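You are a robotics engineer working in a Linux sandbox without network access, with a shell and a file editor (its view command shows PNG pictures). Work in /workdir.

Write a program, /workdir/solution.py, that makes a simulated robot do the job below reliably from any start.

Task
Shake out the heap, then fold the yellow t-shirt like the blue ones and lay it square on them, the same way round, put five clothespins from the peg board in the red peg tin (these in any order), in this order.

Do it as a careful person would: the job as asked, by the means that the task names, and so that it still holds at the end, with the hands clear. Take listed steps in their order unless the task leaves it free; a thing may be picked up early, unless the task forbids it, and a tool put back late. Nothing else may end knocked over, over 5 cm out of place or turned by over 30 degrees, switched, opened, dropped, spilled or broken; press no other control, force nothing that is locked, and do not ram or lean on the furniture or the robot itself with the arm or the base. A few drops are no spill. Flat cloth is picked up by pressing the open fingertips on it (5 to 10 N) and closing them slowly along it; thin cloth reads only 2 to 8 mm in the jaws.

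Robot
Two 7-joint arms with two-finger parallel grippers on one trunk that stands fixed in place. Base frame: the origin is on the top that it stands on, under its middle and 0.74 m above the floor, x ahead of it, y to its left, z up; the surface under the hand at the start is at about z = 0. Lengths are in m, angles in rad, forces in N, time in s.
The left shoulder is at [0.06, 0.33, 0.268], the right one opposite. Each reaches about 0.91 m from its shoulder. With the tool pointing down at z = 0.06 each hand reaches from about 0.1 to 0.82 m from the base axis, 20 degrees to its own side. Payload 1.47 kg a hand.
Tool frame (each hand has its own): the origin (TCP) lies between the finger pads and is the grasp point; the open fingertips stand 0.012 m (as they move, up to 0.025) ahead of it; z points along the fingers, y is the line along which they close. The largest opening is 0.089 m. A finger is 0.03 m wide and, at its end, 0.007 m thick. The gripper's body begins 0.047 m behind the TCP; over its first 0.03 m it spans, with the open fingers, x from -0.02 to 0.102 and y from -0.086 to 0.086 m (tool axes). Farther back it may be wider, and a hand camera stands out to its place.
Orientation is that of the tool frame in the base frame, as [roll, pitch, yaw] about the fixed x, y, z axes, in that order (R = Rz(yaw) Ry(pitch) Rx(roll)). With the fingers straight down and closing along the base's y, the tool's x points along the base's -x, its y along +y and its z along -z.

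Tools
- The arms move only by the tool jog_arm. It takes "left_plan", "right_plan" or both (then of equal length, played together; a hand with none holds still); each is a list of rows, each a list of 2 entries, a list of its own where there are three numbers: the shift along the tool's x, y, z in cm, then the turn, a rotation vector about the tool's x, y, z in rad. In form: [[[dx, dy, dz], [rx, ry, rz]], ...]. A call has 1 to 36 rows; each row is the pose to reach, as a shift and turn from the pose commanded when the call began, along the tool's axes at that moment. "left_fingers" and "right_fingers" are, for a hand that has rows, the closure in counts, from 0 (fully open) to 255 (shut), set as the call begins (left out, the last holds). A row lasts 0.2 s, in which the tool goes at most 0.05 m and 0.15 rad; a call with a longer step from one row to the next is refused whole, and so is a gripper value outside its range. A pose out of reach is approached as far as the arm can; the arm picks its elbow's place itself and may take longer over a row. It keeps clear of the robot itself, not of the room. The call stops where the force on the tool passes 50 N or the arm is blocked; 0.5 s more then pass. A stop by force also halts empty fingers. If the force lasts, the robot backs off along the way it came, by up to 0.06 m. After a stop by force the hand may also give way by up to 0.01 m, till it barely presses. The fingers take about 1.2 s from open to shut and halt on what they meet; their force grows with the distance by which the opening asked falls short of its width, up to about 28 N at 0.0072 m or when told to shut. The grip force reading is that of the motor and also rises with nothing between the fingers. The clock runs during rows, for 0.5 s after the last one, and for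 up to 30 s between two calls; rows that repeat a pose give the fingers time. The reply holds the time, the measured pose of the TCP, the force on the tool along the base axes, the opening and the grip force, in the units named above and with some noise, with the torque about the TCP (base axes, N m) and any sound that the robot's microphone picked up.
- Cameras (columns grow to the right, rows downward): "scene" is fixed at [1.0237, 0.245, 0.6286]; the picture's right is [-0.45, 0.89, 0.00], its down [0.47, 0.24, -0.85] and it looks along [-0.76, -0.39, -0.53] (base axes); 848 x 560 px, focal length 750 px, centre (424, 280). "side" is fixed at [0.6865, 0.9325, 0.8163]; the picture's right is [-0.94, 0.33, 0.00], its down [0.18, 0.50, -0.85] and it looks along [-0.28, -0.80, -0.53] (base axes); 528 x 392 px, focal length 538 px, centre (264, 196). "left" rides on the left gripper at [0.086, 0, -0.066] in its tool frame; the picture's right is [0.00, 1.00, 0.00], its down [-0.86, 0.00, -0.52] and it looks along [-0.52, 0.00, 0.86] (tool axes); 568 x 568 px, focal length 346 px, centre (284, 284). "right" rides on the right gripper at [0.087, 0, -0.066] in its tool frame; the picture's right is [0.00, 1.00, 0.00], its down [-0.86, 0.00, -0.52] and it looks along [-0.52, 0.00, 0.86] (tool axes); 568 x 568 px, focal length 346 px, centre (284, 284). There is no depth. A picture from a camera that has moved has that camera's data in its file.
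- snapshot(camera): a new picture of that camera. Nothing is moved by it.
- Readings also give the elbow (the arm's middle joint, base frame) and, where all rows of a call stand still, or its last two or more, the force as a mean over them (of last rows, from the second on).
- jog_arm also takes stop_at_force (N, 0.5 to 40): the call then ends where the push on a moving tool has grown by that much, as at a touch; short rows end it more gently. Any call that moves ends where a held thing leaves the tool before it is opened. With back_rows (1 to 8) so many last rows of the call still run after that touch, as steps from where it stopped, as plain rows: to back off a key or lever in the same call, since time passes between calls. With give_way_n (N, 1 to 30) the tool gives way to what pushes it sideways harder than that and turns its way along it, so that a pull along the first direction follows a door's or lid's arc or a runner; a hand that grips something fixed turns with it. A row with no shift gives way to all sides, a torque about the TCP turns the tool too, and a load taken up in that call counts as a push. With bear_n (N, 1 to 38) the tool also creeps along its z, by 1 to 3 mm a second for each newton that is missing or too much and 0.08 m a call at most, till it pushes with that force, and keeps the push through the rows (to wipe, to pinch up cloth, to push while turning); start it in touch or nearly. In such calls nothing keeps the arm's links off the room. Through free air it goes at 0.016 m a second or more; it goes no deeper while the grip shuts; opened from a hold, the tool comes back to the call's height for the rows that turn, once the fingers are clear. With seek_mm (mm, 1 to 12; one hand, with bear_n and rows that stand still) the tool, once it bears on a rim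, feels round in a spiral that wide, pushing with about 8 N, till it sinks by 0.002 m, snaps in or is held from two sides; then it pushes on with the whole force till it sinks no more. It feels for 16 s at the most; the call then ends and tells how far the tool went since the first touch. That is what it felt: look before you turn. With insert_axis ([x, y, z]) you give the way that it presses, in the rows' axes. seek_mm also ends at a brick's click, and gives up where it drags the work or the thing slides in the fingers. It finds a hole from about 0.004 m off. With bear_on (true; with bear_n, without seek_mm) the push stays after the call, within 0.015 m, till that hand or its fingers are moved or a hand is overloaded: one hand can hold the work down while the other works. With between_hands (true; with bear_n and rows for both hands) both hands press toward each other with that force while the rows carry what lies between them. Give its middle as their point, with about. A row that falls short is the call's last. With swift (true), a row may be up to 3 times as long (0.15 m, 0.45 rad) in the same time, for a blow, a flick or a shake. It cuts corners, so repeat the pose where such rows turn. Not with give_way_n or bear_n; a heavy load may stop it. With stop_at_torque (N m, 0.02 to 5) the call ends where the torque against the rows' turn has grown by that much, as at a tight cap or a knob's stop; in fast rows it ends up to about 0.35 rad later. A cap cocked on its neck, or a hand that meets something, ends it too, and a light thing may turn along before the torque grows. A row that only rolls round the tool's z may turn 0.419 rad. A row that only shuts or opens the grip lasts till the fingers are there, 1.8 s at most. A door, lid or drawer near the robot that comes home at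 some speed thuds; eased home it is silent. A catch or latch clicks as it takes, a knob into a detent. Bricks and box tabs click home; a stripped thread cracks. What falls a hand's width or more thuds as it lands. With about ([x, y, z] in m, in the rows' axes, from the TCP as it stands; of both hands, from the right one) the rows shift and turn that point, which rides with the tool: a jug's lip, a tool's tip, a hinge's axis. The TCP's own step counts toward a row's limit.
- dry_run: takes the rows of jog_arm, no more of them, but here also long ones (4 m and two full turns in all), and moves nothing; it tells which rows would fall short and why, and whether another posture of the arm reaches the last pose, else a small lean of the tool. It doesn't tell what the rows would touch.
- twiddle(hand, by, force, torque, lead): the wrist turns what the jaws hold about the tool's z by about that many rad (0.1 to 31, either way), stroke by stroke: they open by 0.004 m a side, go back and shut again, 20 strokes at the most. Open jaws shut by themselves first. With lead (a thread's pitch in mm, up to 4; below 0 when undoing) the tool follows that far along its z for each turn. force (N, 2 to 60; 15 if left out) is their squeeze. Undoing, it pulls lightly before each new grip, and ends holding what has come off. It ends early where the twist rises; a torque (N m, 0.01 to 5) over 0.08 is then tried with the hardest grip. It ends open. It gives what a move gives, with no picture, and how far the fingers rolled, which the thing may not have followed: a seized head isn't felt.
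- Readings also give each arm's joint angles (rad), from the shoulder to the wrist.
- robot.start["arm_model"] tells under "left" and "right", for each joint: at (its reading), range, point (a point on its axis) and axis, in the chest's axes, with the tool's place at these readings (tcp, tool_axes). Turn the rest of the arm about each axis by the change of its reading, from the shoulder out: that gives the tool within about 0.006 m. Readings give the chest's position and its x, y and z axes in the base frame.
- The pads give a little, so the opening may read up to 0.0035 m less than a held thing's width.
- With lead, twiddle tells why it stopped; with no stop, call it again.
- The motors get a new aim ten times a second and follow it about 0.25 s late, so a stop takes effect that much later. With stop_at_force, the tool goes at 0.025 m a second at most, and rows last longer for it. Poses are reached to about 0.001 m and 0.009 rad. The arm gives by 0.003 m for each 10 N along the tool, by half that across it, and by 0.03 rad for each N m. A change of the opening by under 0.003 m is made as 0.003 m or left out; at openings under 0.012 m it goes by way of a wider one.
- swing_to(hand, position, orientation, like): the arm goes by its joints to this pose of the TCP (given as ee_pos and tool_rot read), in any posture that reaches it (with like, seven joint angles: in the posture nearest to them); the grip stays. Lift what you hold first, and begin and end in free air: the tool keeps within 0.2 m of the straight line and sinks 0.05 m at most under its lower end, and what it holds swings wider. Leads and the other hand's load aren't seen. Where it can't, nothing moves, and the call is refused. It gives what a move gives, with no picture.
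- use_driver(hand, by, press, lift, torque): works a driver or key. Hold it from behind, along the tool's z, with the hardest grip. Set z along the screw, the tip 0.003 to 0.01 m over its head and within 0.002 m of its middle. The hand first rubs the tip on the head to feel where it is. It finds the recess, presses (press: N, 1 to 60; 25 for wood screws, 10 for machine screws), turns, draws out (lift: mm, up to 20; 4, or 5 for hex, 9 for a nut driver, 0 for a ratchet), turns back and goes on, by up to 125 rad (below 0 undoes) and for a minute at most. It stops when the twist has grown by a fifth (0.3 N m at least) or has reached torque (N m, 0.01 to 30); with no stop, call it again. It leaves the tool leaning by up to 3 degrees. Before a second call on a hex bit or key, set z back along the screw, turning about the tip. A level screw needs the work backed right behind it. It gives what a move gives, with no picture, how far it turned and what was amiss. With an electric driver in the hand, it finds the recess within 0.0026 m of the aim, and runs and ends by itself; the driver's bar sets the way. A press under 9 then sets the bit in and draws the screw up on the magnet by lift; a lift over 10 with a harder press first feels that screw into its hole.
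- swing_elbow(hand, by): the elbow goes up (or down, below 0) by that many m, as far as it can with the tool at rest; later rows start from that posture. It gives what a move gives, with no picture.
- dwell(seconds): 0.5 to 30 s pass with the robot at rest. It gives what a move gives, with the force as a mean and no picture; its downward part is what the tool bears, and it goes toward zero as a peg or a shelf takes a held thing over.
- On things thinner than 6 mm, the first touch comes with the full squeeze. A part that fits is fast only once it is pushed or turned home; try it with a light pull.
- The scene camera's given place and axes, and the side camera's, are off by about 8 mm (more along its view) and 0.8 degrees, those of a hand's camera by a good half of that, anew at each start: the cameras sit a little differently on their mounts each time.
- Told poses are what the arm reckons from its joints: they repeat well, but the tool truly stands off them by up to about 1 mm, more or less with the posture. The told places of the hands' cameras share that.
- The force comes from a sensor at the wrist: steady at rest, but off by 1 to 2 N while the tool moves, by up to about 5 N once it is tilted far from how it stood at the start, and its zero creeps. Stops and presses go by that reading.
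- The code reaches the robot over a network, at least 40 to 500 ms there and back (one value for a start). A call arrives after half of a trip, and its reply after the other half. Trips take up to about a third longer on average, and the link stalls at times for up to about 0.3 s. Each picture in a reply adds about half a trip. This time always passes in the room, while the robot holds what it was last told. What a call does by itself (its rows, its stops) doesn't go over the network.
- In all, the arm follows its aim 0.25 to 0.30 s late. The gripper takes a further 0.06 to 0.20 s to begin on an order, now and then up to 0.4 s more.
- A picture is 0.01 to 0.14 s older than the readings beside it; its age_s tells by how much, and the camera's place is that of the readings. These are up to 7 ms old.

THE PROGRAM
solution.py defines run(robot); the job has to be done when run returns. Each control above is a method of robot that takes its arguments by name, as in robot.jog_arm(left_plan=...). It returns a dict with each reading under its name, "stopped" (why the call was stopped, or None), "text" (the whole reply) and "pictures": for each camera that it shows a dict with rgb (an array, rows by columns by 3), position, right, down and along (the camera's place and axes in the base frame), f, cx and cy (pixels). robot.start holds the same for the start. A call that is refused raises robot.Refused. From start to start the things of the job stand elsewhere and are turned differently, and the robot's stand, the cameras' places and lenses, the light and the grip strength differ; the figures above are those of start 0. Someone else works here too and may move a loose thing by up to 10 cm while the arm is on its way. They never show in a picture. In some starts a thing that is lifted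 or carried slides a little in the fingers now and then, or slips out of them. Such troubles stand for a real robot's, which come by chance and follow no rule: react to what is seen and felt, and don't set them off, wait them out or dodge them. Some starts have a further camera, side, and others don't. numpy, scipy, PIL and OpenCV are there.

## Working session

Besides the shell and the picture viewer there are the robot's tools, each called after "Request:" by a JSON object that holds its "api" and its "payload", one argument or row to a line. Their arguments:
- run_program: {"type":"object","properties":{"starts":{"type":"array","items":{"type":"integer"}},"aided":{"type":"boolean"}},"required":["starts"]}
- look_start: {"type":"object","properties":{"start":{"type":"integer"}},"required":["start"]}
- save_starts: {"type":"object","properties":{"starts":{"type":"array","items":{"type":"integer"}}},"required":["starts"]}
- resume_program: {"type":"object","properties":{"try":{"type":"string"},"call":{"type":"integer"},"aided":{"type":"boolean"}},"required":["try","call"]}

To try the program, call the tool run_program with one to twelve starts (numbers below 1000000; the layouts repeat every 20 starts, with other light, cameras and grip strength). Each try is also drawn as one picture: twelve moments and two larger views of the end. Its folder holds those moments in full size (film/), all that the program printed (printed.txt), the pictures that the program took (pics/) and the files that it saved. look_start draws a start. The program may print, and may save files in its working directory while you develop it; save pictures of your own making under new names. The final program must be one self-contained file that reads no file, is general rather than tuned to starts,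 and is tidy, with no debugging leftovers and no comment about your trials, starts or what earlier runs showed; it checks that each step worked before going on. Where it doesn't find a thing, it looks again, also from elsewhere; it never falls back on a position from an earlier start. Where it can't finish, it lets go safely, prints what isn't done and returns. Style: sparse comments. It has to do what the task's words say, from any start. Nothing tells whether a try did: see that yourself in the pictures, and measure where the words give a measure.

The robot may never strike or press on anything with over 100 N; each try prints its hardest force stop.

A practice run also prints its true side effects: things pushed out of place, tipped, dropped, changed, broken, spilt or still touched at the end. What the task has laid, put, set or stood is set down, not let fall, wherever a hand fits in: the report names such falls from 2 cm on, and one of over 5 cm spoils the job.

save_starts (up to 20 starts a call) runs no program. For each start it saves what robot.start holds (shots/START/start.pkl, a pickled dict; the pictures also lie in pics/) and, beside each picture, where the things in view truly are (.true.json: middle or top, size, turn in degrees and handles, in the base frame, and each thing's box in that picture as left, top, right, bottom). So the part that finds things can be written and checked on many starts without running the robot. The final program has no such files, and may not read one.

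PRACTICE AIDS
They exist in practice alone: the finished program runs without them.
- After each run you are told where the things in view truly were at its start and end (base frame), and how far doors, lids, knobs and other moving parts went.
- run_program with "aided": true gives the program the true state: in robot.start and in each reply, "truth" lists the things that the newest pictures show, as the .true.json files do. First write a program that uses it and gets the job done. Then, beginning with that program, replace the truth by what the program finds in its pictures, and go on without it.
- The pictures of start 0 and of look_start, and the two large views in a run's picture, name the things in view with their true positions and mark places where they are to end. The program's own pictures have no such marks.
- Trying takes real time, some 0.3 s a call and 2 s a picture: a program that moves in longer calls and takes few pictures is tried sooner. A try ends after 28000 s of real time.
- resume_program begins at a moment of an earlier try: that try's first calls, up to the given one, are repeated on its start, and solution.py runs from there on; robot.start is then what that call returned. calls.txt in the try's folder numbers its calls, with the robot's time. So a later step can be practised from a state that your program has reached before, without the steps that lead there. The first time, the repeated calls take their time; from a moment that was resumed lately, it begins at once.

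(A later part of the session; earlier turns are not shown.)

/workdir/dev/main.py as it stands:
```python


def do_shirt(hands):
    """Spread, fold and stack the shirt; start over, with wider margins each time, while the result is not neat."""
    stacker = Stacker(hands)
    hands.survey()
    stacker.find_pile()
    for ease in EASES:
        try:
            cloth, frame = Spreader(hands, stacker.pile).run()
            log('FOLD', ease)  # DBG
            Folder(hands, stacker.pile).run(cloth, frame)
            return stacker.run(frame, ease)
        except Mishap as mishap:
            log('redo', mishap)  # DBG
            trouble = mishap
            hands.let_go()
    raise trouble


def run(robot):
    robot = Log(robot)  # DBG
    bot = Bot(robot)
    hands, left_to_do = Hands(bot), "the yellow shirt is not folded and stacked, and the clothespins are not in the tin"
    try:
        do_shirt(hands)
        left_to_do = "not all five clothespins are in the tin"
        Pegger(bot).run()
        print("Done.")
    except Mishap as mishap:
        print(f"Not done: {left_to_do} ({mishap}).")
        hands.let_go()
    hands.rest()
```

```bash
cd /workdir/dev; cat mk.sh; wc -l base.py kin.py see.py model.py find.py job.py peg.py main.py; cat job.py
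```

```text
#!/bin/bash
cd /workdir/dev; cat base.py kin.py see.py model.py find.py dbg.py job.py peg.py "$@" > ../solution.py; python3 -m py_compile ../solution.py; date
  254 base.py
   38 kin.py
  185 see.py
   94 model.py
  219 find.py
  544 job.py
  117 peg.py
   33 main.py
 1484 total


LOOK, HANG, HANG_Z = np.array([0.35, 0.18]), np.array([0.45, 0.17]), 0.54
PARK, REST = (np.array([0.44, -0.3, 0.3]), down(0.1)), (np.array([0.3, 0.33, 0.32]), down())
SIDE = {"left": -1, "right": 1}
EASES = (0, 0, 0.001, 0.002, 0.003, 0.004, 0.005, 0.007, 0.012)


class Hands:
    """Looking at the shirt, pinching it and letting it go."""

    def __init__(self, bot):
        self.bot = bot
        self.room = Room([bot.base[h][:2] for h in HANDS] + [np.zeros(2)])

    def survey(self):
        b = self.bot
        b.go({"left": [([0.4, 0.16, 0.4], down())], "right": [([0.4, -0.25, 0.35], down(0.3))]}, step=0.09)
        self.home()
        self.room.update(b.calibrate("left", LOOK + [0.05, 0], 0.58, -np.pi / 2))

    def home(self):
        self.bot.swing("right", PARK)
        self.bot.swing("left", over(LOOK, 0.6))

    def rest(self):
        b = self.bot
        try:
            b.go({"left": [b.above("left", 0.2), REST], "right": [b.above("right", 0.14), PARK]}, step=0.1)
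        except Mishap:
            self.home()

    def picture(self, xy=LOOK, z=0.6):
        b = self.bot
        for _ in range(2):
            try:
                b.go({"left": [b.above("left", 0.13), over(xy, z)], "right": [b.above("right", 0.13), PARK]}, step=0.12, fingers={h: WIDE for h in HANDS}, hold=1)
                break
            except Mishap as mishap:
                log('MISHAP picture', mishap)  # DBG
                self.home()
        pic = b.snap("left")
        self.room.update(pic)
        b.raise_elbow("left")
        b.raise_elbow("right", 0.85)
        return pic

    def look(self, xy=LOOK, z=0.004):
        places, best = [xy, [0.45, 0.42], [0.45, -0.02]], None
        for _ in range(3):
            cloth = Cloth(self.picture(places.pop(0)), z)
            if cloth.found and (cloth.whole or best is not None):
                return cloth if best is None or cloth.area > best.area else best
            if cloth.found:
                best = cloth
                places.insert(0, np.clip(cloth.centre - [0.06, 0], [0.3, -0.02], [0.5, 0.5]))
        if best is None:
            raise Mishap("the yellow shirt is not in view")
        return best

    def crowding(self, pose, opening):
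        """How deep the hand, in this pose, would stand in other things or in the table."""
        p, R = pose
        rings = ((tip(opening), 0.008), (0.0, 0.017), (-0.024, 0.026))
        fingers = [[x, s * (opening / 2 + out), z] for z, out in rings for x in (-0.017, 0.017) for s in (1, -1)]
        body = [[x, s * y, -0.047] for x, y in ((-0.02, 0.086), (0.02, 0.086), (0.06, 0.04), (0.102, 0.04)) for s in (1, -1)]
        pts = p + np.array(fingers + body) @ R.T
        depth = np.minimum(0.006 - sample(self.room.to_thing, pts), TIN_TOP + 0.005 - pts[:, 2])
        return max(0, depth.max(), 0.015 - pts[len(fingers):, 2].min(), 0.08 - sample(self.room.posts, pts).min(),
                   -sample(self.room.to_edge, pts[:4]).min())

    def grip(self, h, edge, inward, inset=0.038, width=0.045, extra=None, twists=(0, 0.5, -0.5, 1.0, -1.0, np.pi / 2), pitch=0.0):
        """The best way to pinch the cloth at a point of its edge. The inner finger stays put while the other gathers."""
        b, options = self.bot, []
        for twist in twists:
            axis = turn2(twist) @ inward
            for deeper in (0, 0.012, 0.025, 0.04):
                xy = edge + (max(inset - width / 2, 0.018 * abs(np.sin(twist))) + deeper) * inward
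                shift = axis * width / 2 * np.cos(twist)
                az = b.azimuth(h, xy)
                for s in (1, -1):
                    yaw = az + wrap(heading(axis) + s * np.pi / 2 - az)
                    pose = b.tips_at(h, xy, 0.003, yaw, width, True, pitch)
                    g = SimpleNamespace(h=h, xy=xy, shift=shift, at=xy + shift, axis=axis, inward=inward, yaw=yaw, width=width, pitch=pitch, twist=twist)
                    g.cost = (0.25 * abs(twist) + 15 * deeper + 0.7 * norm(split(pose[1])[1]) + 0.05 * abs(yaw - az) + 4 * max(0, abs(yaw - az) - 2.3)
                              + 300 * self.crowding(pose, width) + 5 * (not b.reaches(h, *pose)) + (extra(g) if extra else 0))
                    options.append(g)
        return min(options, key=lambda g: g.cost)

    def pinch(self, *grips, z=0.01, force=7):
        b, hands = self.bot, [g.h for g in grips]
        log('pinch', [(g.h, g.xy, round(g.yaw, 2), round(g.twist, 2), round(g.cost, 2)) for g in grips])  # DBG
        if max(g.cost for g in grips) > 3:
            raise Mishap("no room to pinch the shirt there")
        spot = lambda g, height: b.tips_at(g.h, g.xy, height, g.yaw, g.width, True, g.pitch)
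        b.go({g.h: [b.above(g.h, 0.12), spot(g, 0.11), spot(g, z + 0.05)] for g in grips}, step=0.1, fingers={g.h: g.width for g in grips}, hold=1)
        for h in hands:
            b.clear_mast(h)
        b.tare()
        crowded = min(sample(self.room.to_thing, g.xy) for g in grips) < 0.07
        b.go({g.h: [spot(g, z)] for g in grips}, **(dict(step=0.005, stop_at_force=5) if crowded else dict(step=0.03)))
        if any(b.cmd[g.h][0][2] > spot(g, z + 0.018)[0][2] for g in grips):
            raise Mishap("a finger met something beside the shirt")
        level = b.bear(hands, force)
        b.play({g.h: [(b.cmd[g.h][0] + np.r_[g.shift, 0] * t, b.cmd[g.h][1]) for t in (0.4, 0.8, 1, 1)] for g in grips}, {h: 0 for h in hands}, bear_n=level)
        if not all(b.holds(h) for h in hands):
            raise Mishap("the pinch caught no cloth")

    def release(self, sweeps, opening=0.026, length=0.036):
        """Open a little and brush the gathered cloth out; sweeps gives each hand's direction."""
        b, ways = self.bot, {}
        b.set_fingers(sweeps, opening)
        for h, d in sweeps.items():
            shifts = [np.r_[d * length * t, -0.002] for t in (1, 0.6, 0.3)]
            shift = next((s for s in shifts if self.crowding(b.shifted(h, s), opening + 0.016) == 0), np.zeros(3))
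            ways[h] = [b.shifted(h, shift), b.shifted(h, shift + [0, 0, 0.04])]
        b.go(ways, step=0.025)

    def let_go(self):
        """After a mishap: lower what is still held, open, and rise."""
        b = self.bot
        for _ in range(3):
            try:
                high = [h for h in HANDS if b.holds(h) and b.cmd[h][0][2] > 0.15]
                if len(high) == 1:
                    h, other = high[0], HANDS[high[0] == "left"]
                    clear = PARK if other == "right" else over([0.42, 0.5], 0.5)
                    b.go({other: [b.above(other, 0.13), clear]}, step=0.09, fingers={other: 0.04})
                    b.go({h: [b.tips_at(h, [0.52, 0.17], b.cmd[h][0][2], 0.0), b.tips_at(h, [0.27, 0.14], 0.07, 0.0)]})
                elif high:
                    b.go({h: [(np.r_[b.cmd[h][0][:2], 0.12], b.cmd[h][1])] for h in high})
                shut = [h for h in HANDS if b.asked[h] < 0.02]
                if shut:
                    b.set_fingers(shut, 0.03)
                b.go({h: [b.above(h, 0.16)] for h in HANDS})
                break
            except Mishap:
                b.asked = {h: 0.01 for h in HANDS}
        if not all(b.at_ease(h) for h in HANDS):
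            self.home()


class Spreader:
    """From a heap to a shirt that lies flat on its chest, its collar away from the robot."""

    def __init__(self, hands, pile):
        self.hands, self.bot, self.room, self.pile = hands, hands.bot, hands.room, pile
        self.rng, self.missed = np.random.default_rng(0), []

    def run(self):
        last, laid, relaid, hems = None, None, 0, 0
        for _ in range(20):
            try:
                cloth = self.hands.look()
                fit = Fit(cloth, flat=True)
                flat = fit.score > 0.8 and cloth.area > 0.112
                log('flatfit', round(fit.score, 3))  # DBG
                fit = fit if flat else Fit(cloth)
                known = fit.score > 0.83 and cloth.area > 0.066
                hem = laid and not flat and cloth.hem(*laid, r=0.06)
                swapped = bool(hem) and last == "crosswise"
                hem = hem or ((known or flat) and cloth.hem(*fit.keys[:2], r=0.06 if flat else 0.04))
                corners = [cloth.corner(k, unit(k - cloth.centre), 0.05) for k in fit.keys[::-1]] if known else [None] * 4
                ends, face_up = cloth.ends(), area(cloth.motif) > 0.0006
                log('STATE', last, 'flat', flat, 'score', round(fit.score, 2), 'area', round(cloth.area, 3), 'hem', hem, 'corners', corners, 'len', round(norm(ends[0] - ends[1]), 3), 'up', face_up, tee())  # DBG
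                before, last, laid = last, None, None
                if flat and hem and not face_up and fit.up[0] > 0.7:
                    frame = shirt_frame(cloth, fit)
                    sleeves = min(k * frame.uv(sleeve_tip(cloth, frame, k))[0] for k in (-1, 1))
                    if self.squarely_laid(frame, hem, relaid):
                        if sleeves > (0.185 - 0.005 * relaid if before == "stretch" else 0.228):
                            return cloth, frame
                        if sleeves > 0.175 - 0.005 * relaid and before != "stretch":
                            last = "stretch"
                            self.stretch_sleeves(cloth, frame)
                            continue
                    relaid += 1
                hems = hems + 1 if hem and hems < 5 else 0
                if hems:
                    last, laid = self.by_hem(cloth, *hem, face_up if flat else None, swapped)
                elif all(c is not None for c in corners[:2]) and norm(corners[0] - corners[1]) > 0.26 and before != "sleeves":
                    last = "sleeves"
                    self.by_ends(cloth, *corners[:2])
                elif before == "tip" and norm(ends[0] - ends[1]) > 0.42:
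                    last = "ends"
                    self.by_ends(cloth, *ends)
                else:
                    far = [max(ends, key=lambda p: p[0])] if before == "tip" else []
                    self.by_tip(cloth, far + [c for c in corners if c is not None] + cloth.tips())
                    last = "tip"
            except Mishap as mishap:
                log('MISHAP', mishap)  # DBG
                self.hands.let_go()
        raise Mishap("the shirt could not be spread out")

    def squarely_laid(self, frame, hem, relaid):
        reach, slack = norm(frame.xy(0.075, 0.37) - self.bot.base["right"][:2]), 0.005 * relaid
        log('ready', 'hem', round(norm(hem[0] - hem[1]), 3), 'length', round(frame.l, 3), 'width', round(frame.w, 3), 'reach', round(reach, 3))  # DBG
        return frame.l > 0.4 - slack and frame.w > 0.3 - slack and norm(hem[0] - hem[1]) > 0.29 - slack and reach < 0.73

    def stretch_sleeves(self, cloth, frame):
        """Draw both sleeves outward till the shirt is taut between them."""
        b, tips = self.bot, {h: sleeve_tip(cloth, frame, k) for h, k in SIDE.items()}
        log('sleeves', [frame.uv(p) for p in tips.values()])  # DBG
        grips = [self.hands.grip(h, tips[h], unit(0.25 * frame.v - k * frame.u), inset=0.02, width=0.04) for h, k in SIDE.items()]
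        self.hands.pinch(*grips)
        b.go({h: [b.shifted(h, [0, 0, 0.014])] for h in HANDS}, step=0.025)
        out = lambda h, d: b.shifted(h, np.r_[d * SIDE[h] * frame.u, 0])
        lack = np.array([max(0.262 - k * frame.uv(tips[h])[0], 0.01) for h, k in SIDE.items()])
        room = np.array([next((d for d in np.arange(0, 0.1, 0.005) if self.hands.crowding(out(h, d + 0.005), 0.02)), 0.1) for h in HANDS])
        b.go({h: [out(h, d)] for h, d in zip(HANDS, np.minimum(lack + np.maximum(lack - room, 0)[::-1], room))}, step=0.005, stop_at_force=2)
        log('check stretch', lack, room, [frame.uv(b.cmd[h][0]) for h in HANDS], [b.force(h) for h in HANDS], [b.opening(h) for h in HANDS])  # DBG
        b.go({h: [b.shifted(h, np.r_[-k * 0.006 * frame.u, -0.005])] for h, k in SIDE.items()})
        self.hands.release({h: k * frame.u for h, k in SIDE.items()}, length=0.03)

    def site(self, shape, span, turns, reach=(), best=0.0, room=0.05):
        """Where to lay a shape, given from the line between the hands, with the most room round it."""
        x, y, a = (m.reshape(-1, 1, 1) for m in np.meshgrid(np.arange(0.16, 0.46, 0.01), np.arange(0.0, 0.36, 0.01), turns))
        o, v, u = np.dstack([x, y]), np.dstack([np.cos(a), np.sin(a)]), np.dstack([np.sin(a), -np.cos(a)])
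        at = lambda pts: o + np.array(pts)[:, :1] * u + np.array(pts)[:, 1:] * v
        rim = np.vstack([shape + (np.roll(shape, 1, 0) - shape) * t for t in (0, 0.25, 0.5, 0.75)])
        grips = at([[s * span / 2, 0] for s in (-1, 1)])
        clear = np.min([sample(self.room.to_thing, at(rim)).min(1), sample(self.room.to_thing, at(rim * [1, 1.08])).min(1) + 0.02,
                        sample(self.room.to_edge, at(rim)).min(1) + 0.03, sample(self.room.to_thing, grips).min(1) - 0.045], 0)
        score = np.minimum(clear, room) - 0.02 * abs(a.ravel() - best) - np.maximum(0.19 - np.minimum(sample(self.room.posts, grips), norm(grips) - 0.035).min(1), 0)
        score -= 0.01 * norm(at([shape.mean(0)])[:, 0] - HANG)
        for h, point in reach:
            r = norm(at([point])[:, 0] - self.bot.base[h][:2])
            score -= 0.25 * np.maximum(0.23 - r, 0) + 0.6 * np.maximum(r - 0.67, 0)
        k = np.argmax(score)
        log('site', o[k, 0], round(a[k, 0, 0], 2), 'clear', round(clear[k], 3), 'score', round(score[k], 3))  # DBG
        return Box(o[k, 0], v[k, 0], 0, 0)

    def shake(self, hands):
        b = self.bot
        b.play({h: [(b.cmd[h][0] - [0, 0, drop], b.cmd[h][1]) for drop in (0.1, 0.1, 0, 0) * 2] for h in hands}, swift=True)

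    def top_grip(self, cloth):
        """A pinch in the middle of the shirt, for when there is no room at its edges."""
        xy = GRID[np.unravel_index(np.argmin(distance(cloth.mask)), cloth.mask.shape)] + self.rng.uniform(-0.015, 0.015, 2)
        yaw = self.bot.azimuth("left", xy) + self.rng.uniform(-0.8, 0.8)
        return SimpleNamespace(h="left", xy=xy, shift=np.zeros(2), yaw=yaw, width=0.06, pitch=0.0, twist=0, cost=0)

    def by_tip(self, cloth, tips):
        """Lift by one corner, shake, and lay the shirt out as a rope, whose two ends are true corners."""
        b, h = self.bot, "left"
        tips = [p for p in tips if self.pile.gap(p) > 0.07 and all(norm(p - q) > 0.04 for q in self.missed)]
        grips = [g for g in (self.hands.grip(h, p, cloth.inward(p)) for p in tips[:6]) if g.cost < 3]
        rank = lambda k: grips[k].cost + 0.2 * k + self.rng.uniform(0, 0.3) + 3 * (grips[k].xy[1] < -0.08)
        g = grips[min(range(len(grips)), key=rank)] if grips else self.top_grip(cloth)
< truncated lines 263-306 >
...f.span, 3), round(pull() - slack, 2), 'slack', round(slack, 2), 'from', round(norm(grips[0].at - grips[1].at), 3))  # DBG
        self.span -= (pull() - slack - 0.8) / 200
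        b.go(self.path([(HANG, 0, HANG_Z)]))
        self.shake(HANDS)
        return -a0

    def path(self, stations):
        def pose(g, middle, a, z):
            xy = middle - turn2(a)[:, 1] * SIDE[g.h] * self.span / 2
            az = self.bot.azimuth(g.h, xy)
            return self.bot.tips_at(g.h, xy, z, np.clip(g.aloft + a, az - 2.7, az + 2.7))
        return {g.h: [pose(g, *station) for station in stations] for g in self.grips}

    def lay(self, site, stations, sweep=None):
        self.bot.go(self.path([(site.xy(0, v), site.yaw, z) for v, z in stations]), step=0.055)
        self.hands.release({h: SIDE[h] * site.u if sweep is None else sweep * site.v for h in HANDS})

    def by_ends(self, cloth, p, q):
        self.hang((p, q), (cloth.inward(p), cloth.inward(q)))
        w = self.span / 2
        shape = np.array([[w + 0.03, -0.02], [w + 0.03, 0.03], [0.17, 0.1], [0.17, 0.33]])
        reach = [("left", (-w, 0)), ("right", (w, 0)), ("right", (0.15, 0.3))]
        self.lay(self.site(np.vstack([shape, shape[::-1] * [-1, 1]]), self.span, np.arange(-0.5, 0.21, 0.07), reach), [(0.44, 0.39), (0.22, 0.2), (0, 0.016)])

    def chest_outward(self):
        """Whether the hanging shirt's chest faces away from the robot, turning it toward the scene camera if need be."""
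        pic = self.bot.snap("scene")
        toward = pic["position"][:2] - HANG
        askew = heading(toward if toward[0] > 0 else -toward)
        turn = askew - np.clip(askew, -0.95, 0.95)
        if abs(turn) > 0.1:
            self.bot.go(self.path([(HANG, turn, HANG_Z)]), hold=4)
            pic = self.bot.snap("scene")
            self.bot.go(self.path([(HANG, 0, HANG_Z)]), hold=2)
        return motif_shows(pic, HANG, HANG_Z, turn) == (toward[0] > 0)

    def by_hem(self, cloth, p, q, face_up, swapped):
        """Lay the shirt out from its hem. If its chest would end on top, set the hem down crosswise for the hands to change places."""
        along = unit(q - p)
        inward = np.array([along[1], -along[0]])
        inward *= np.sign(inward @ (cloth.centre - p))
        turned = self.hang((p + 0.018 * along, q - 0.018 * along), (inward, inward), hem=True)
        w = self.span / 2
        reach = [("left", (-w, 0)), ("right", (w, 0))]
        if not swapped and (self.chest_outward() if face_up is None else face_up == ((turn2(turned) @ inward)[0] > 0)):
            shape = np.array([[0.19, 0.04], [0.22, -0.22], [-0.22, -0.22], [-0.19, 0.04]])
            site = self.site(shape, self.span, [1.45, 1.57], reach, best=1.5)
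            self.lay(site, [(-0.11, 0.44), (-0.14, 0.17), (0, 0.016)], 1)
            return "crosswise", (site.xy(-0.155, 0.02), site.xy(0.155, 0.02))
        site = self.site(SHAPE - [0, 0.02], self.span, np.arange(-0.45, 0.21, 0.05), reach + [("right", (0.075, 0.35))], best=-0.1)
        # Trailing the shoulders outward first swings the sleeves to the side that ends on top.
        self.lay(site, [(0.17, 0.46), (0.44, 0.17), (0.47, 0.45), (0.24, 0.23), (0, 0.016)], -1)
        return "hem", (site.xy(-0.155, -0.01), site.xy(0.155, -0.01))


class Folder:
    """Folds the flat shirt: both sides in, then the collar half over the hem half."""
    # The collar half is laid a little askew, since drawing the shirt onto the pile shifts it back.
    SLANT, SKEW = 0.15, 0.013

    def __init__(self, hands, pile):
        self.hands, self.bot, self.pile = hands, hands.bot, pile

    def run(self, cloth, frame):
        for k in (-1, 1):
            cloth = self.fold_side(cloth, frame, k)
        for attempt in range(3):
            try:
                return self.fold_in_half(cloth, frame, attempt)
            except Mishap as mishap:
                log('MISHAP', mishap)  # DBG
                self.hands.let_go()
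                cloth = self.hands.look()
                if attempt == 2 or np.ptp(frame.uv(cloth.edge)[:, 1]) < 0.37:
                    raise

    def fold_side(self, cloth, frame, k):
        half = self.pile.w / 2
        level = frame.uv(sleeve_tip(cloth, frame, k))[1]
        for sleeve in (False, True):
            for _ in range(3):
                edge = sleeve_tip(cloth, frame, k) if sleeve else waist(cloth, frame, k)
                u, v = frame.uv(edge)
                log('side', k, sleeve, round(u, 3), round(v, 3))  # DBG
                if k * u < half + 0.026:
                    break
                land = frame.xy(2 * k * (half - 0.007) - u, max(v, level) + 0.01) if sleeve else frame.xy(2 * k * (half - 0.003) - u, v)
                try:
                    self.fold_over(edge, land, -k * frame.u, 0.022 if sleeve else 0.016)
                except Mishap as mishap:
                    log('MISHAP', mishap)  # DBG
                    self.hands.let_go()
                cloth = self.hands.look()
            else:
                raise Mishap("a side of the shirt would not fold")
        return cloth

    def fold_over(self, edge, land, inward, low):
        b, h = self.bot, "left"
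        g = self.hands.grip(h, edge, inward, inset=0.028, width=0.042)
        self.hands.pinch(g)
        p = g.at
        q = land + (p - edge) - 2 * ((p - edge) @ inward) * inward
        rise = 0.45 * norm(q - p)
        b.go({h: [b.tips_at(h, p + (q - p) * t, z, g.yaw, level=True) for t, z in ((0.05, 0.02), (0.4, max(rise, 0.025)), (0.6, max(rise + 0.005, 0.025)), (1, low))]}, step=0.035)
        self.hands.release({h: inward * (abs(g.twist) < 0.6)})

    def fold_in_half(self, cloth, frame, misses):
        b, grips, ways = self.bot, [], {}
        u, v = frame.uv(cloth.edge).T
        log('strip', [(round(u[abs(v - t) < 0.004].min(), 3), round(u[abs(v - t) < 0.004].max(), 3)) for t in np.arange(0.03, 0.37, 0.04)], tee())  # DBG
        ends = [frame.xy(np.mean([np.median(u[(abs(v - t) < 0.05) & (k * u > 0.03)]) for k in (1, -1)]), t) for t in (0.08, 0.32)]
        strip = Box(ends[0], ends[1] - ends[0], 0, 0)
        u, v = strip.uv(cloth.edge).T
        collar = np.percentile(v[(abs(u) < 0.07) & (v > 0.2)], 90)
        line = collar - self.pile.l - 0.019
        shoulder = lambda across: v[abs(u - across) < 0.005].max(initial=0)
        half = next((w for w in np.arange(0.074, 0.06, -0.003) if min(shoulder(k * (w + 0.008)) for k in (1, -1)) > collar - 0.04), 0.06)
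        log('half', round(half, 3), 'collar', round(collar, 3), 'hem', round(v.min(), 3), 'shoulders', [round(shoulder(k * half), 3) for k in (-1, 1)])  # DBG
        for h, k in SIDE.items():
            inward = turn2(-k * self.SLANT) @ -strip.v
            outward = lambda g: 9 * (turn2(g.yaw)[:, 0] @ strip.u * k < 0) - 4 * max(0, abs(g.yaw - b.azimuth(h, g.xy)) - 2.3)
            edge = strip.xy(k * half, np.clip(shoulder(k * half), collar - 0.035, collar))
            grips.append(self.hands.grip(h, edge, inward, inset=0.028 + 0.01 * misses, width=0.045 + 0.008 * misses, extra=outward, twists=(0,), pitch=-0.2))
        apart = lambda h, xy, z, yaw: b.tips_at(h, xy + SIDE[h] * 0.1 * strip.u, z, yaw)
        b.go({g.h: [apart(g.h, g.xy - 0.05 * strip.v, 0.18, g.yaw)] for g in grips}, step=0.1)
        self.hands.pinch(*grips, z=0.014, force=10 if misses else 7)
        for g in grips:
            su, sv = strip.uv(g.at)
            land, rise = strip.xy(su + SIDE[g.h] * 0.004 + self.SKEW, 2 * line - sv), 0.9 * (sv - line)
            az = b.azimuth(g.h, land - 0.04 * strip.v)
            g.land, g.end = land, np.clip(g.yaw + 2 * SIDE[g.h] * self.SLANT, az - 2.9, az + 2.9)
            ways[g.h] = [b.tips_at(g.h, g.at + (land - g.at) * t, z, g.yaw + (g.end - g.yaw) * t, pitch=g.pitch) for t, z in ((0.03, 0.025), (0.42, rise), (0.55, rise), (1, 0.026))]
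        b.go(ways, step=0.033)
        self.hands.release({h: unit(0.25 * k * strip.u - strip.v) for h, k in SIDE.items()}, opening=0.03)
        b.go({g.h: [b.above(g.h, 0.13), apart(g.h, g.land + 0.1 * strip.v, 0.22, g.end)] for g in grips}, step=0.09)


class Stacker:
    """Slides the folded shirt to a corner of the pile and draws it up onto the pile by its own leading corner."""
    LAG = 0.165

    def __init__(self, hands):
        self.hands, self.bot, self.pile = hands, hands.bot, None

    def find_pile(self):
        xy = self.pile.c if self.pile else np.array([0.5, 0.45])
        for other in ([0.4, 0.3], [0.5, 0.1], [0.35, 0.55], [0.5, 0.45]):
            pic = self.hands.picture(xy, 0.56)
            pile, mask = find_pile(pic), blue_mask(pic)[0]
            if pile and norm(pile.c - xy) < 0.06:
                log('pile', pile.c, round(np.degrees(pile.yaw), 1), round(pile.w, 3), round(pile.l, 3))  # DBG
                first = self.pile or pile
                self.pile = Box(pile.c, max((pile.v, -pile.v, pile.u, -pile.u), key=lambda v: v @ first.v), first.w, first.l)
                return self.pile
            xy = GRID[mask].mean(0) if mask.any() else other
        raise Mishap("the blue pile was not found")

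    def packet(self, xy, like, z=0.018):
        cloth = self.hands.look([max(xy[0], 0.35), xy[1]], z)
        box = Box.snug(cloth.pts, like)
        outer = Box.round(cloth.mask, like)  # DBG
        log('packet', box.c, round(np.degrees(box.yaw), 1), 'size', round(box.w, 3), round(box.l, 3), 'outer', round(outer.w, 3), round(outer.l, 3), 'fill', round(cloth.area / box.w / box.l, 3), 'out', round(box.gap(cloth.edge).max(), 3), 'motif', round(area(cloth.motif), 4), box.uv(GRID[cloth.motif].mean(0)), 'creases', round(creases(cloth, box), 3), tee())  # DBG
        return cloth, box

    def berth(self, pile, packet):
        """Where the packet should lie before it is drawn up."""
        u = (pile.w + packet.w) / 2 + 0.028
        for v in np.arange(-u * packet.l / packet.w, -0.1, 0.005):
            box = Box(pile.xy(u, v), pile.v, packet.w, packet.l)
            if box.gap(self.bot.base["left"]) > 0.08 and norm(box.xy(0, 0.025) - self.bot.base["left"][:2]) > 0.21:
                break
        return box

    def slide(self, packet, goal):
        b, h = self.bot, "left"
        spot = lambda box, z: b.tips_at(h, box.xy(0, 0.025), z, box.yaw, WIDE, True)
        b.go({h: [spot(packet, 0.1), spot(packet, 0.07)]}, step=0.1, fingers={h: WIDE}, hold=1)
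        b.tare()
        b.go({h: [spot(packet, 0.025)]}, step=0.03)
        level = b.bear([h], 5)
        b.go({h: [spot(goal, 0.025 + b.cmd[h][0][2] - spot(packet, 0.025)[0][2])]}, step=0.018, bear_n=level)
        b.go({h: [b.above(h, 0.09)]})

    def steer(self, start, end, angle, goal):
        """The waypoint by which a towed packet, trailing at this angle now, arrives trailing at the goal angle."""
        def miss(via, a=angle):
            for leg in (via - start, end - via):
                a = heading(leg) + 2 * np.arctan(np.tan(wrap(a - heading(leg)) / 2) * np.exp(-norm(leg) / self.LAG))
            return abs(wrap(a - goal))
        return min((end + turn2(goal) @ [-0.2, e] for e in np.arange(-0.05, 0.05, 0.001)), key=miss)

    def tow(self, cloth, packet, pile):
        b, h = self.bot, "left"
        corner = cloth.edge[np.argmax(cloth.edge @ (packet.v - packet.u))]
        inward = unit(packet.c - corner)
        g = self.hands.grip(h, corner, inward, inset=0.045, width=0.06, twists=(0,))
        self.hands.pinch(g, z=0.02)
        turn = wrap(pile.yaw - packet.yaw) - 0.02
        ahead = turn2(turn) @ -inward
        end = pile.xy(*packet.uv(g.at) + [-0.007, 0.006])
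        via = self.steer(g.at, end, heading(-inward), heading(ahead))
        log('tow', g.at, via, end, 'turn', round(turn, 3))  # DBG
        # Held high over the pile, the packet does not drag the top blue shirt along.
        stations = ((g.at + 0.012 * unit(via - g.at), 0.035, 0), (g.at + 0.04 * unit(via - g.at), 0.066, 0.1), (via, 0.08, 0.5),
                    ((via + end) / 2, 0.105, 0.75), (end - 0.025 * ahead, 0.105, 1), (end - 0.008 * ahead, 0.08, 1), (end, 0.059, 1))
        b.go({h: [b.tips_at(h, xy, z, g.yaw + turn * t, level=True) for xy, z, t in stations]}, step=0.025)
        b.set_fingers([h], 0.04)
        b.go({h: [b.tips_at(h, end + s * ahead, z, g.yaw + turn, 0.04, True) for s, z in ((0.04, 0.062), (0.05, 0.12))]}, step=0.03)

    def flaw(self, cloth, packet, ease, skew=0.0):
        """What keeps the folded shirt from being neat; ease widens the margins."""
        outer, motif = Box.round(cloth.mask, packet.v), GRID[cloth.motif]
        if max(abs(size) for box in (packet, outer) for size in (box.w - self.pile.w, box.l - self.pile.l)) > 0.021 + ease:
            return "the folded shirt has not the size of the blue ones"
        if cloth.area < (0.935 - 2 * ease) * packet.w * packet.l or packet.gap(cloth.edge).max() > 0.014 + ease:
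            return "the folded shirt is not square"
        if area(cloth.motif) < 0.0034 - 0.1 * ease or abs(packet.uv(motif.mean(0))[0] - skew) > 0.016 + ease:
            return "the folded shirt does not show its chest in the middle"
        if creases(cloth, packet) > 0.082 + 7 * ease:
            return "the folded shirt is not smooth"

    def misfit(self, cloth, packet, ease):
        """What keeps the folded shirt from lying square on the pile."""
        uv, half = self.pile.uv(cloth.edge), np.array([self.pile.w, self.pile.l]) / 2
        edges, blue = np.r_[uv.max(0) - half, -uv.min(0) - half], blue_beyond(cloth, packet)
        turn, collar = wrap(packet.yaw - self.pile.yaw), collar_offset(cloth, packet)
        log('COLLAR', round(collar, 3), self.pile.uv(packet.xy(collar, -packet.l / 2)))  # DBG
        log('RESULT off', self.pile.uv(packet.c), 'turn', round(np.degrees(turn), 1), 'edges', edges, 'blue', round(blue, 3), self.flaw(cloth, packet, 0))  # DBG
        if abs(turn) > 0.115 + 10 * ease or max(abs(edges).max(), blue) > 0.02 + ease:
            return "the folded shirt does not lie square on the pile"
        if max(abs(collar) + 0.005, abs(self.pile.uv(packet.xy(collar, -packet.l / 2))[0])) > 0.025 + ease:
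            return "the collar does not lie in the middle"

    def run(self, frame, ease):
        cloth, packet = self.packet(frame.xy(0, 0.1), frame.v)
        for slides in range(5):
            flaw = self.flaw(cloth, packet, ease + 0.006 + 0.002 * bool(slides), skew=0.01)
            if flaw:
                raise Mishap(flaw)
            self.find_pile()
            goal = self.berth(self.pile, packet)
            if slides == 4 or (norm(goal.c - packet.c) < 0.012 and abs(wrap(goal.yaw - packet.yaw)) < 0.08):
                break
            self.slide(packet, goal)
            cloth, packet = self.packet(goal.c, goal.v)
        self.tow(cloth, packet, self.pile)
        cloth, packet = self.packet(self.pile.c, self.pile.v, PILE_TOP + 0.015)
        flaw = self.misfit(cloth, packet, ease) or self.flaw(cloth, packet, ease)
        if flaw:
            raise Mishap(flaw)
```

```bash
cd /workdir/dev; cat base.py main.py kin.py
```

```text
"""Shake out and fold the yellow t-shirt, lay it on the blue pile, then put the clothespins in the tin."""
import time  # DBG
from types import SimpleNamespace

import cv2
import numpy as np
from scipy import ndimage as ndi
from scipy.spatial.transform import Rotation as Rot

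HANDS = ("left", "right")
DOWN = np.diag([1.0, -1.0, -1.0])
WIDE, WRIST, MAST_LEAN = 0.0888, 0.247, 0.185
LEANS = [0] + [0.05 * k * s for k in range(1, 25) for s in (1, -1)]
PILE_TOP, TIN_TOP, TIN_FLOOR, BOARD_TOP, PEG = 0.042, 0.05, 0.004, 0.008, 0.016


class Mishap(Exception):
    """A step did not go as planned."""


def rot(v):
    return Rot.from_rotvec(v).as_matrix()


def rz(a):
    return rot([0, 0, a])


def turn2(a):
    return np.array([[np.cos(a), -np.sin(a)], [np.sin(a), np.cos(a)]])


def wrap(a):
    return (a + np.pi) % (2 * np.pi) - np.pi


def norm(v):
    return np.linalg.norm(v, axis=-1)


def unit(v):
    return np.asarray(v, float) / max(norm(v), 1e-9)


def heading(v):
    return np.arctan2(v[1], v[0])


def tilt(angle, toward):
    return rot([angle * np.sin(toward), -angle * np.cos(toward), 0])


def down(yaw=0.0, pitch=0.0):
    """Fingers down with the camera on the side given by yaw, then swung by pitch toward that side."""
    return tilt(pitch, yaw) @ rz(yaw) @ DOWN


def split(R):
    """A tool rotation as its yaw and the rotation vector of its lean."""
    axis = np.cross([0, 0, -1.0], R[:, 2])
    lean = unit(axis) * np.arctan2(norm(axis), -R[2, 2])
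    return heading(rot(-lean) @ R[:, 0]), lean


def tip(opening):
    """How far the fingertips stand ahead of the TCP."""
    return 0.025 - 0.013 * (opening / WIDE) ** 2


def over(xy, z, yaw=0.0):
    """The tool pose at which the hand camera looks straight down from this place."""
    R = down(yaw, 0.546)
    return np.r_[xy, z] - R @ [0.086, 0, -0.066], R


def project(pic, P):
    d = np.asarray(P, float) - pic["position"]
    z = d @ pic["along"]
    return np.stack([pic["cx"] + pic["f"] * (d @ pic["right"]) / z, pic["cy"] + pic["f"] * (d @ pic["down"]) / z], -1)


class Bot:
    """The two arms, moved by absolute poses."""

    def __init__(self, robot):
        self.robot, self.last = robot, robot.start
        self.cmd = {h: self.pose(h) for h in HANDS}
        self.arm = {h: Arm(robot.start, h) for h in HANDS}
        self.base = {h: self.arm[h].pts[0] for h in HANDS}
        self.asked = {h: self.opening(h) for h in HANDS}
        self.offset = {}

    def pose(self, h):
        return np.array(self.last[h + "_ee_pos"], float), Rot.from_euler("xyz", self.last[h + "_tool_rot"]).as_matrix()

    def opening(self, h):
        return self.last[h + "_opening"]

    def holds(self, h):
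        return self.asked[h] == 0 and self.opening(h) > 0.001

    def force(self, h):
        return np.array(self.last[h + "_wrist_force"], float)

    def push(self, h):
        return -self.force(h) @ self.cmd[h][1][:, 2]

    def azimuth(self, h, p, R=DOWN):
        return heading(np.asarray(p)[:2] - WRIST * R[:2, 2] - self.base[h][:2])

    def shifted(self, h, shift):
        """The present pose moved by shift, leaning otherwise if reach demands it."""
        p, R = self.cmd[h]
        leans = (tilt(angle, self.azimuth(h, p)) @ R for angle in LEANS[:13])
        return p + shift, next((Q for Q in leans if self.reaches(h, p + shift, Q)), R)

    def above(self, h, z):
        return self.shifted(h, [0, 0, z - self.cmd[h][0][2]]) if self.cmd[h][0][2] < z else self.cmd[h]

    def tips_at(self, h, xy, z, yaw, opening=0.0, level=False, pitch=0.0):
        """The pose with the fingertips at xy, z that leans no more than reach demands; level keeps both tips at one height."""
        toward, R0 = yaw if level else self.azimuth(h, xy), down(yaw, pitch)
        for angle in LEANS + [0]:
            R = tilt(angle, toward) @ R0
            p = np.r_[xy, z + 0.015 * abs(R[2, 0])] - tip(opening) * R[:, 2]
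            if self.reaches(h, p, R):
                break
        return p, R

    def reaches(self, h, p, R):
        w = p - WRIST * R[:, 2] - self.base[h]
        return 0.195 < norm(w - 0.076 * unit(w - (w @ R[:, 2]) * R[:, 2])) < 0.625 and norm(w[:2]) > 0.16

    def play(self, paths, fingers=None, **kw):
        """paths: for each hand a list of (position, rotation), one a row. fingers: the opening for each hand."""
        n = max(len(p) for p in paths.values())
        for s in range(0, n, 36):
            args, goal = dict(kw), {}
            for h, path in paths.items():
                path = (list(path) + [path[-1]] * (n - len(path)))[s:s + 36]
                p0, R0 = self.cmd[h]
                args[h + "_plan"] = [[(R0.T @ (p - p0) * 100).tolist(), Rot.from_matrix(R0.T @ R).as_rotvec().tolist()] for p, R in path]
                goal[h] = path[-1]
                if fingers and h in fingers and s == 0:
                    args[h + "_fingers"] = max(0, int(255 * (1 - fingers[h] / WIDE)))
                    self.asked[h] = fingers[h]
            try:
                self.last = self.robot.jog_arm(**args)
            except self.robot.Refused as refusal:
                raise Mishap(f"a move was refused: {refusal}")
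            stopped, short = self.last["stopped"], False
            for h, (q, Q) in goal.items():
                p, R = self.pose(h)
                exact = not stopped and "bear_n" not in kw and norm(p - q) < 0.003 and Rot.from_matrix(R.T @ Q).magnitude() < 0.03
                self.cmd[h] = (q, Q) if exact else (p, R)
                short |= norm(p - q) > 0.05
            if stopped and "stop_at_force" in kw:
                break
            if stopped or short:
                raise Mishap(stopped or "a move fell short")

    def rows(self, h, start, goal, n):
        """n poses from start to goal, turning the way that the wrist allows."""
        (p0, R0), (p1, R1) = start, goal
        (y0, l0), (y1, l1) = split(R0), split(R1)
        a0, a1 = self.azimuth(h, p0, R0), self.azimuth(h, p1, R1)
        if start is self.cmd[h]:
            a0 += self.last[h + "_joint angles"][6] * (0.5 if h == "left" else -0.5)
        y0 = a0 + wrap(y0 - a0)
        y1 = y0 + wrap(y1 - y0) if abs(wrap(y1 - y0)) < 0.35 else a1 + wrap(y1 - a1)
        return [(p0 + (p1 - p0) * t, rot(l0 + (l1 - l0) * t) @ rz(y0 + (y1 - y0) * t) @ DOWN) for t in np.arange(1, n + 1) / n]

    def go(self, ways, step=0.048, fingers=None, hold=0, **kw):
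        """Straight through waypoints, as many for each hand; step is the length of a row."""
        turn = 0.14
        if step > 0.05:
            kw["swift"], turn = True, 0.36
        paths, at = {h: [] for h in ways}, dict(self.cmd)
        for goals in zip(*ways.values()):
            n = 1
            for h, goal in zip(ways, goals):
                Rs = [at[h][1]] + [R for _, R in self.rows(h, at[h], goal, 8)]
                angle = 8 * max(Rot.from_matrix(A.T @ B).magnitude() for A, B in zip(Rs, Rs[1:]))
                n = max(n, int(np.ceil(max(norm(goal[0] - at[h][0]) / step, angle / turn))))
            for h, goal in zip(ways, goals):
                paths[h] += self.rows(h, at[h], goal, n)
                at[h] = goal
        self.play({h: p + p[-1:] * hold for h, p in paths.items()}, fingers, **kw)

    def set_fingers(self, hands, opening):
        self.play({h: [self.cmd[h]] for h in hands}, {h: opening for h in hands})

    def bear(self, hands, force):
        """Press on what lies just below; gives the reading at which that force stands."""
        level = float(np.clip(force + np.mean([self.zero[h] for h in hands]), 1, 20))
        for _ in range(8):
            self.play({h: [self.cmd[h]] * 3 for h in hands}, bear_n=level)
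            if all(self.push(h) > level - 0.35 * force for h in hands):
                break
        return level

    def tare(self):
        self.zero = {h: self.push(h) for h in HANDS}

    def swing(self, h, pose):
        """Go to a pose by the joints, into the posture with the elbow up."""
        p, R = pose
        az, sign = self.azimuth(h, p, R), -1 if h == "left" else 1
        q = self.arm[h].ik(p, R, [sign * az, 0, 0, 1.7, 0, 1.4, np.clip(sign * wrap(az - split(R)[0]), -2.9, 2.9)])
        try:
            self.last = self.robot.swing_to(hand=h, position=p.tolist(), orientation=Rot.from_matrix(R).as_euler("xyz").tolist(), like=q.tolist())
        except self.robot.Refused:
            return
        self.cmd[h] = self.pose(h)

    def snap(self, camera):
        pic = dict(self.robot.snapshot(camera=camera)["pictures"][camera])
        if camera in HANDS:
            pic["fingers"] = finger_mask(pic, *self.pose(camera), self.opening(camera))
        if camera in self.offset:
            pic["position"] = pic["position"] - np.r_[turn2(heading(pic["right"])) @ self.offset[camera], 0]
        return pic

    def view(self, h, xy, z, yaw=0.0):
        self.go({h: [self.above(h, 0.13), over(xy, z, yaw)]}, step=0.12, fingers={} if self.holds(h) else {h: WIDE}, hold=1)
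        pic = self.snap(h)
        self.raise_elbow(h)
        return pic

    def at_ease(self, h, roll=1.15):
        q = self.last[h + "_joint angles"]
        return q[1] > -1.6 and abs(q[2]) < roll and q[3] > 0.6

    def raise_elbow(self, h, roll=1.15):
        if not self.at_ease(h, roll) and not self.holds(h):
            self.swing(h, self.cmd[h])

    def clear_mast(self, h):
        """With the tool at rest, lift an elbow that has swung in toward the mast."""
        joints = self.arm[h].fk(np.array(self.last[h + "_joint angles"]))[2]
        forearm = np.linspace(joints[3], joints[5], 20)
        if norm(forearm[:, :2] + np.outer(forearm[:, 2], [MAST_LEAN, 0])).min() < 0.16:
            try:
                self.last = self.robot.swing_elbow(hand=h, by=0.2)
            except self.robot.Refused as refusal:
                raise Mishap(f"the elbow is too near the mast: {refusal}")

    def calibrate(self, h, xy, z, turn):
        """Two views from one place, turned about the vertical, show how the camera is off."""
        turned, plain = self.view(h, xy, z, turn), self.view(h, xy, z)
        offset = camera_offset(plain, turned)
        self.offset[h] = self.offset.get(h, 0) + turn2(-heading(plain["right"])) @ offset
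        log('offset', h, offset)  # DBG
        return turned


def do_shirt(hands):
    """Spread, fold and stack the shirt; start over, with wider margins each time, while the result is not neat."""
    stacker = Stacker(hands)
    hands.survey()
    stacker.find_pile()
    for ease in EASES:
        try:
            cloth, frame = Spreader(hands, stacker.pile).run()
            log('FOLD', ease)  # DBG
            Folder(hands, stacker.pile).run(cloth, frame)
            return stacker.run(frame, ease)
        except Mishap as mishap:
            log('redo', mishap)  # DBG
            trouble = mishap
            hands.let_go()
    raise trouble


def run(robot):
    robot = Log(robot)  # DBG
    bot = Bot(robot)
    hands, left_to_do = Hands(bot), "the yellow shirt is not folded and stacked, and the clothespins are not in the tin"
    try:
        do_shirt(hands)
        left_to_do = "not all five clothespins are in the tin"
        Pegger(bot).run()
        print("Done.")
    except Mishap as mishap:
        print(f"Not done: {left_to_do} ({mishap}).")
        hands.let_go()
    hands.rest()
class Arm:
    """Forward and inverse kinematics from the robot's own arm model."""

    def __init__(self, start, h):
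        start = start if 'arm_model' in start else MODEL  # DBG
        m = start["arm_model"][h]
        C, c = np.array(start["chest axes"]).T, np.array(start["chest position"])
        self.at = np.array(m["at"])
        self.lo, self.hi = np.array(m["range"]).T
        self.pts = np.array(m["point"]) @ C.T + c
        self.axes = np.array(m["axis"]) @ C.T
        self.axes /= np.linalg.norm(self.axes, axis=1)[:, None]
        self.tcp = C @ m["tcp"] + c
        self.R = Rot.from_matrix(C @ np.array(m["tool_axes"]).T).as_matrix()
        self.K = [np.cross(np.eye(3), a) for a in self.axes]

    def fk(self, q):
        R, t, pts, axes = np.eye(3), np.zeros(3), [], []
        for p, a, K, d in zip(self.pts, self.axes, self.K, q - self.at):
            pts.append(R @ p + t)
            axes.append(R @ a)
            Q = np.eye(3) + np.sin(d) * K + (1 - np.cos(d)) * K @ K
            t = t + R @ (p - Q @ p)
            R = R @ Q
        return R @ self.tcp + t, R @ self.R, np.array(pts), np.array(axes)

    def ik(self, p, R, q):
        q = np.array(q, float)
        for _ in range(60):
            p0, R0, pts, axes = self.fk(q)
            e = np.r_[p - p0, 0.3 * Rot.from_matrix(R @ R0.T).as_rotvec()]
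            J = np.vstack([np.cross(axes, p - pts).T, 0.3 * axes.T])
            Ji = J.T @ np.linalg.inv(J @ J.T + 1e-4 * np.eye(6))
            dq = Ji @ e - (np.eye(7) - Ji @ J) @ (q * [0, 0, 0.5, 0, 0.1, 0, 0])
            q = np.clip(q + dq / max(1, np.abs(dq).max() / 0.4), self.lo + 0.03, self.hi - 0.03)
            if np.abs(dq).max() < 2e-3:
                break
        return q
```

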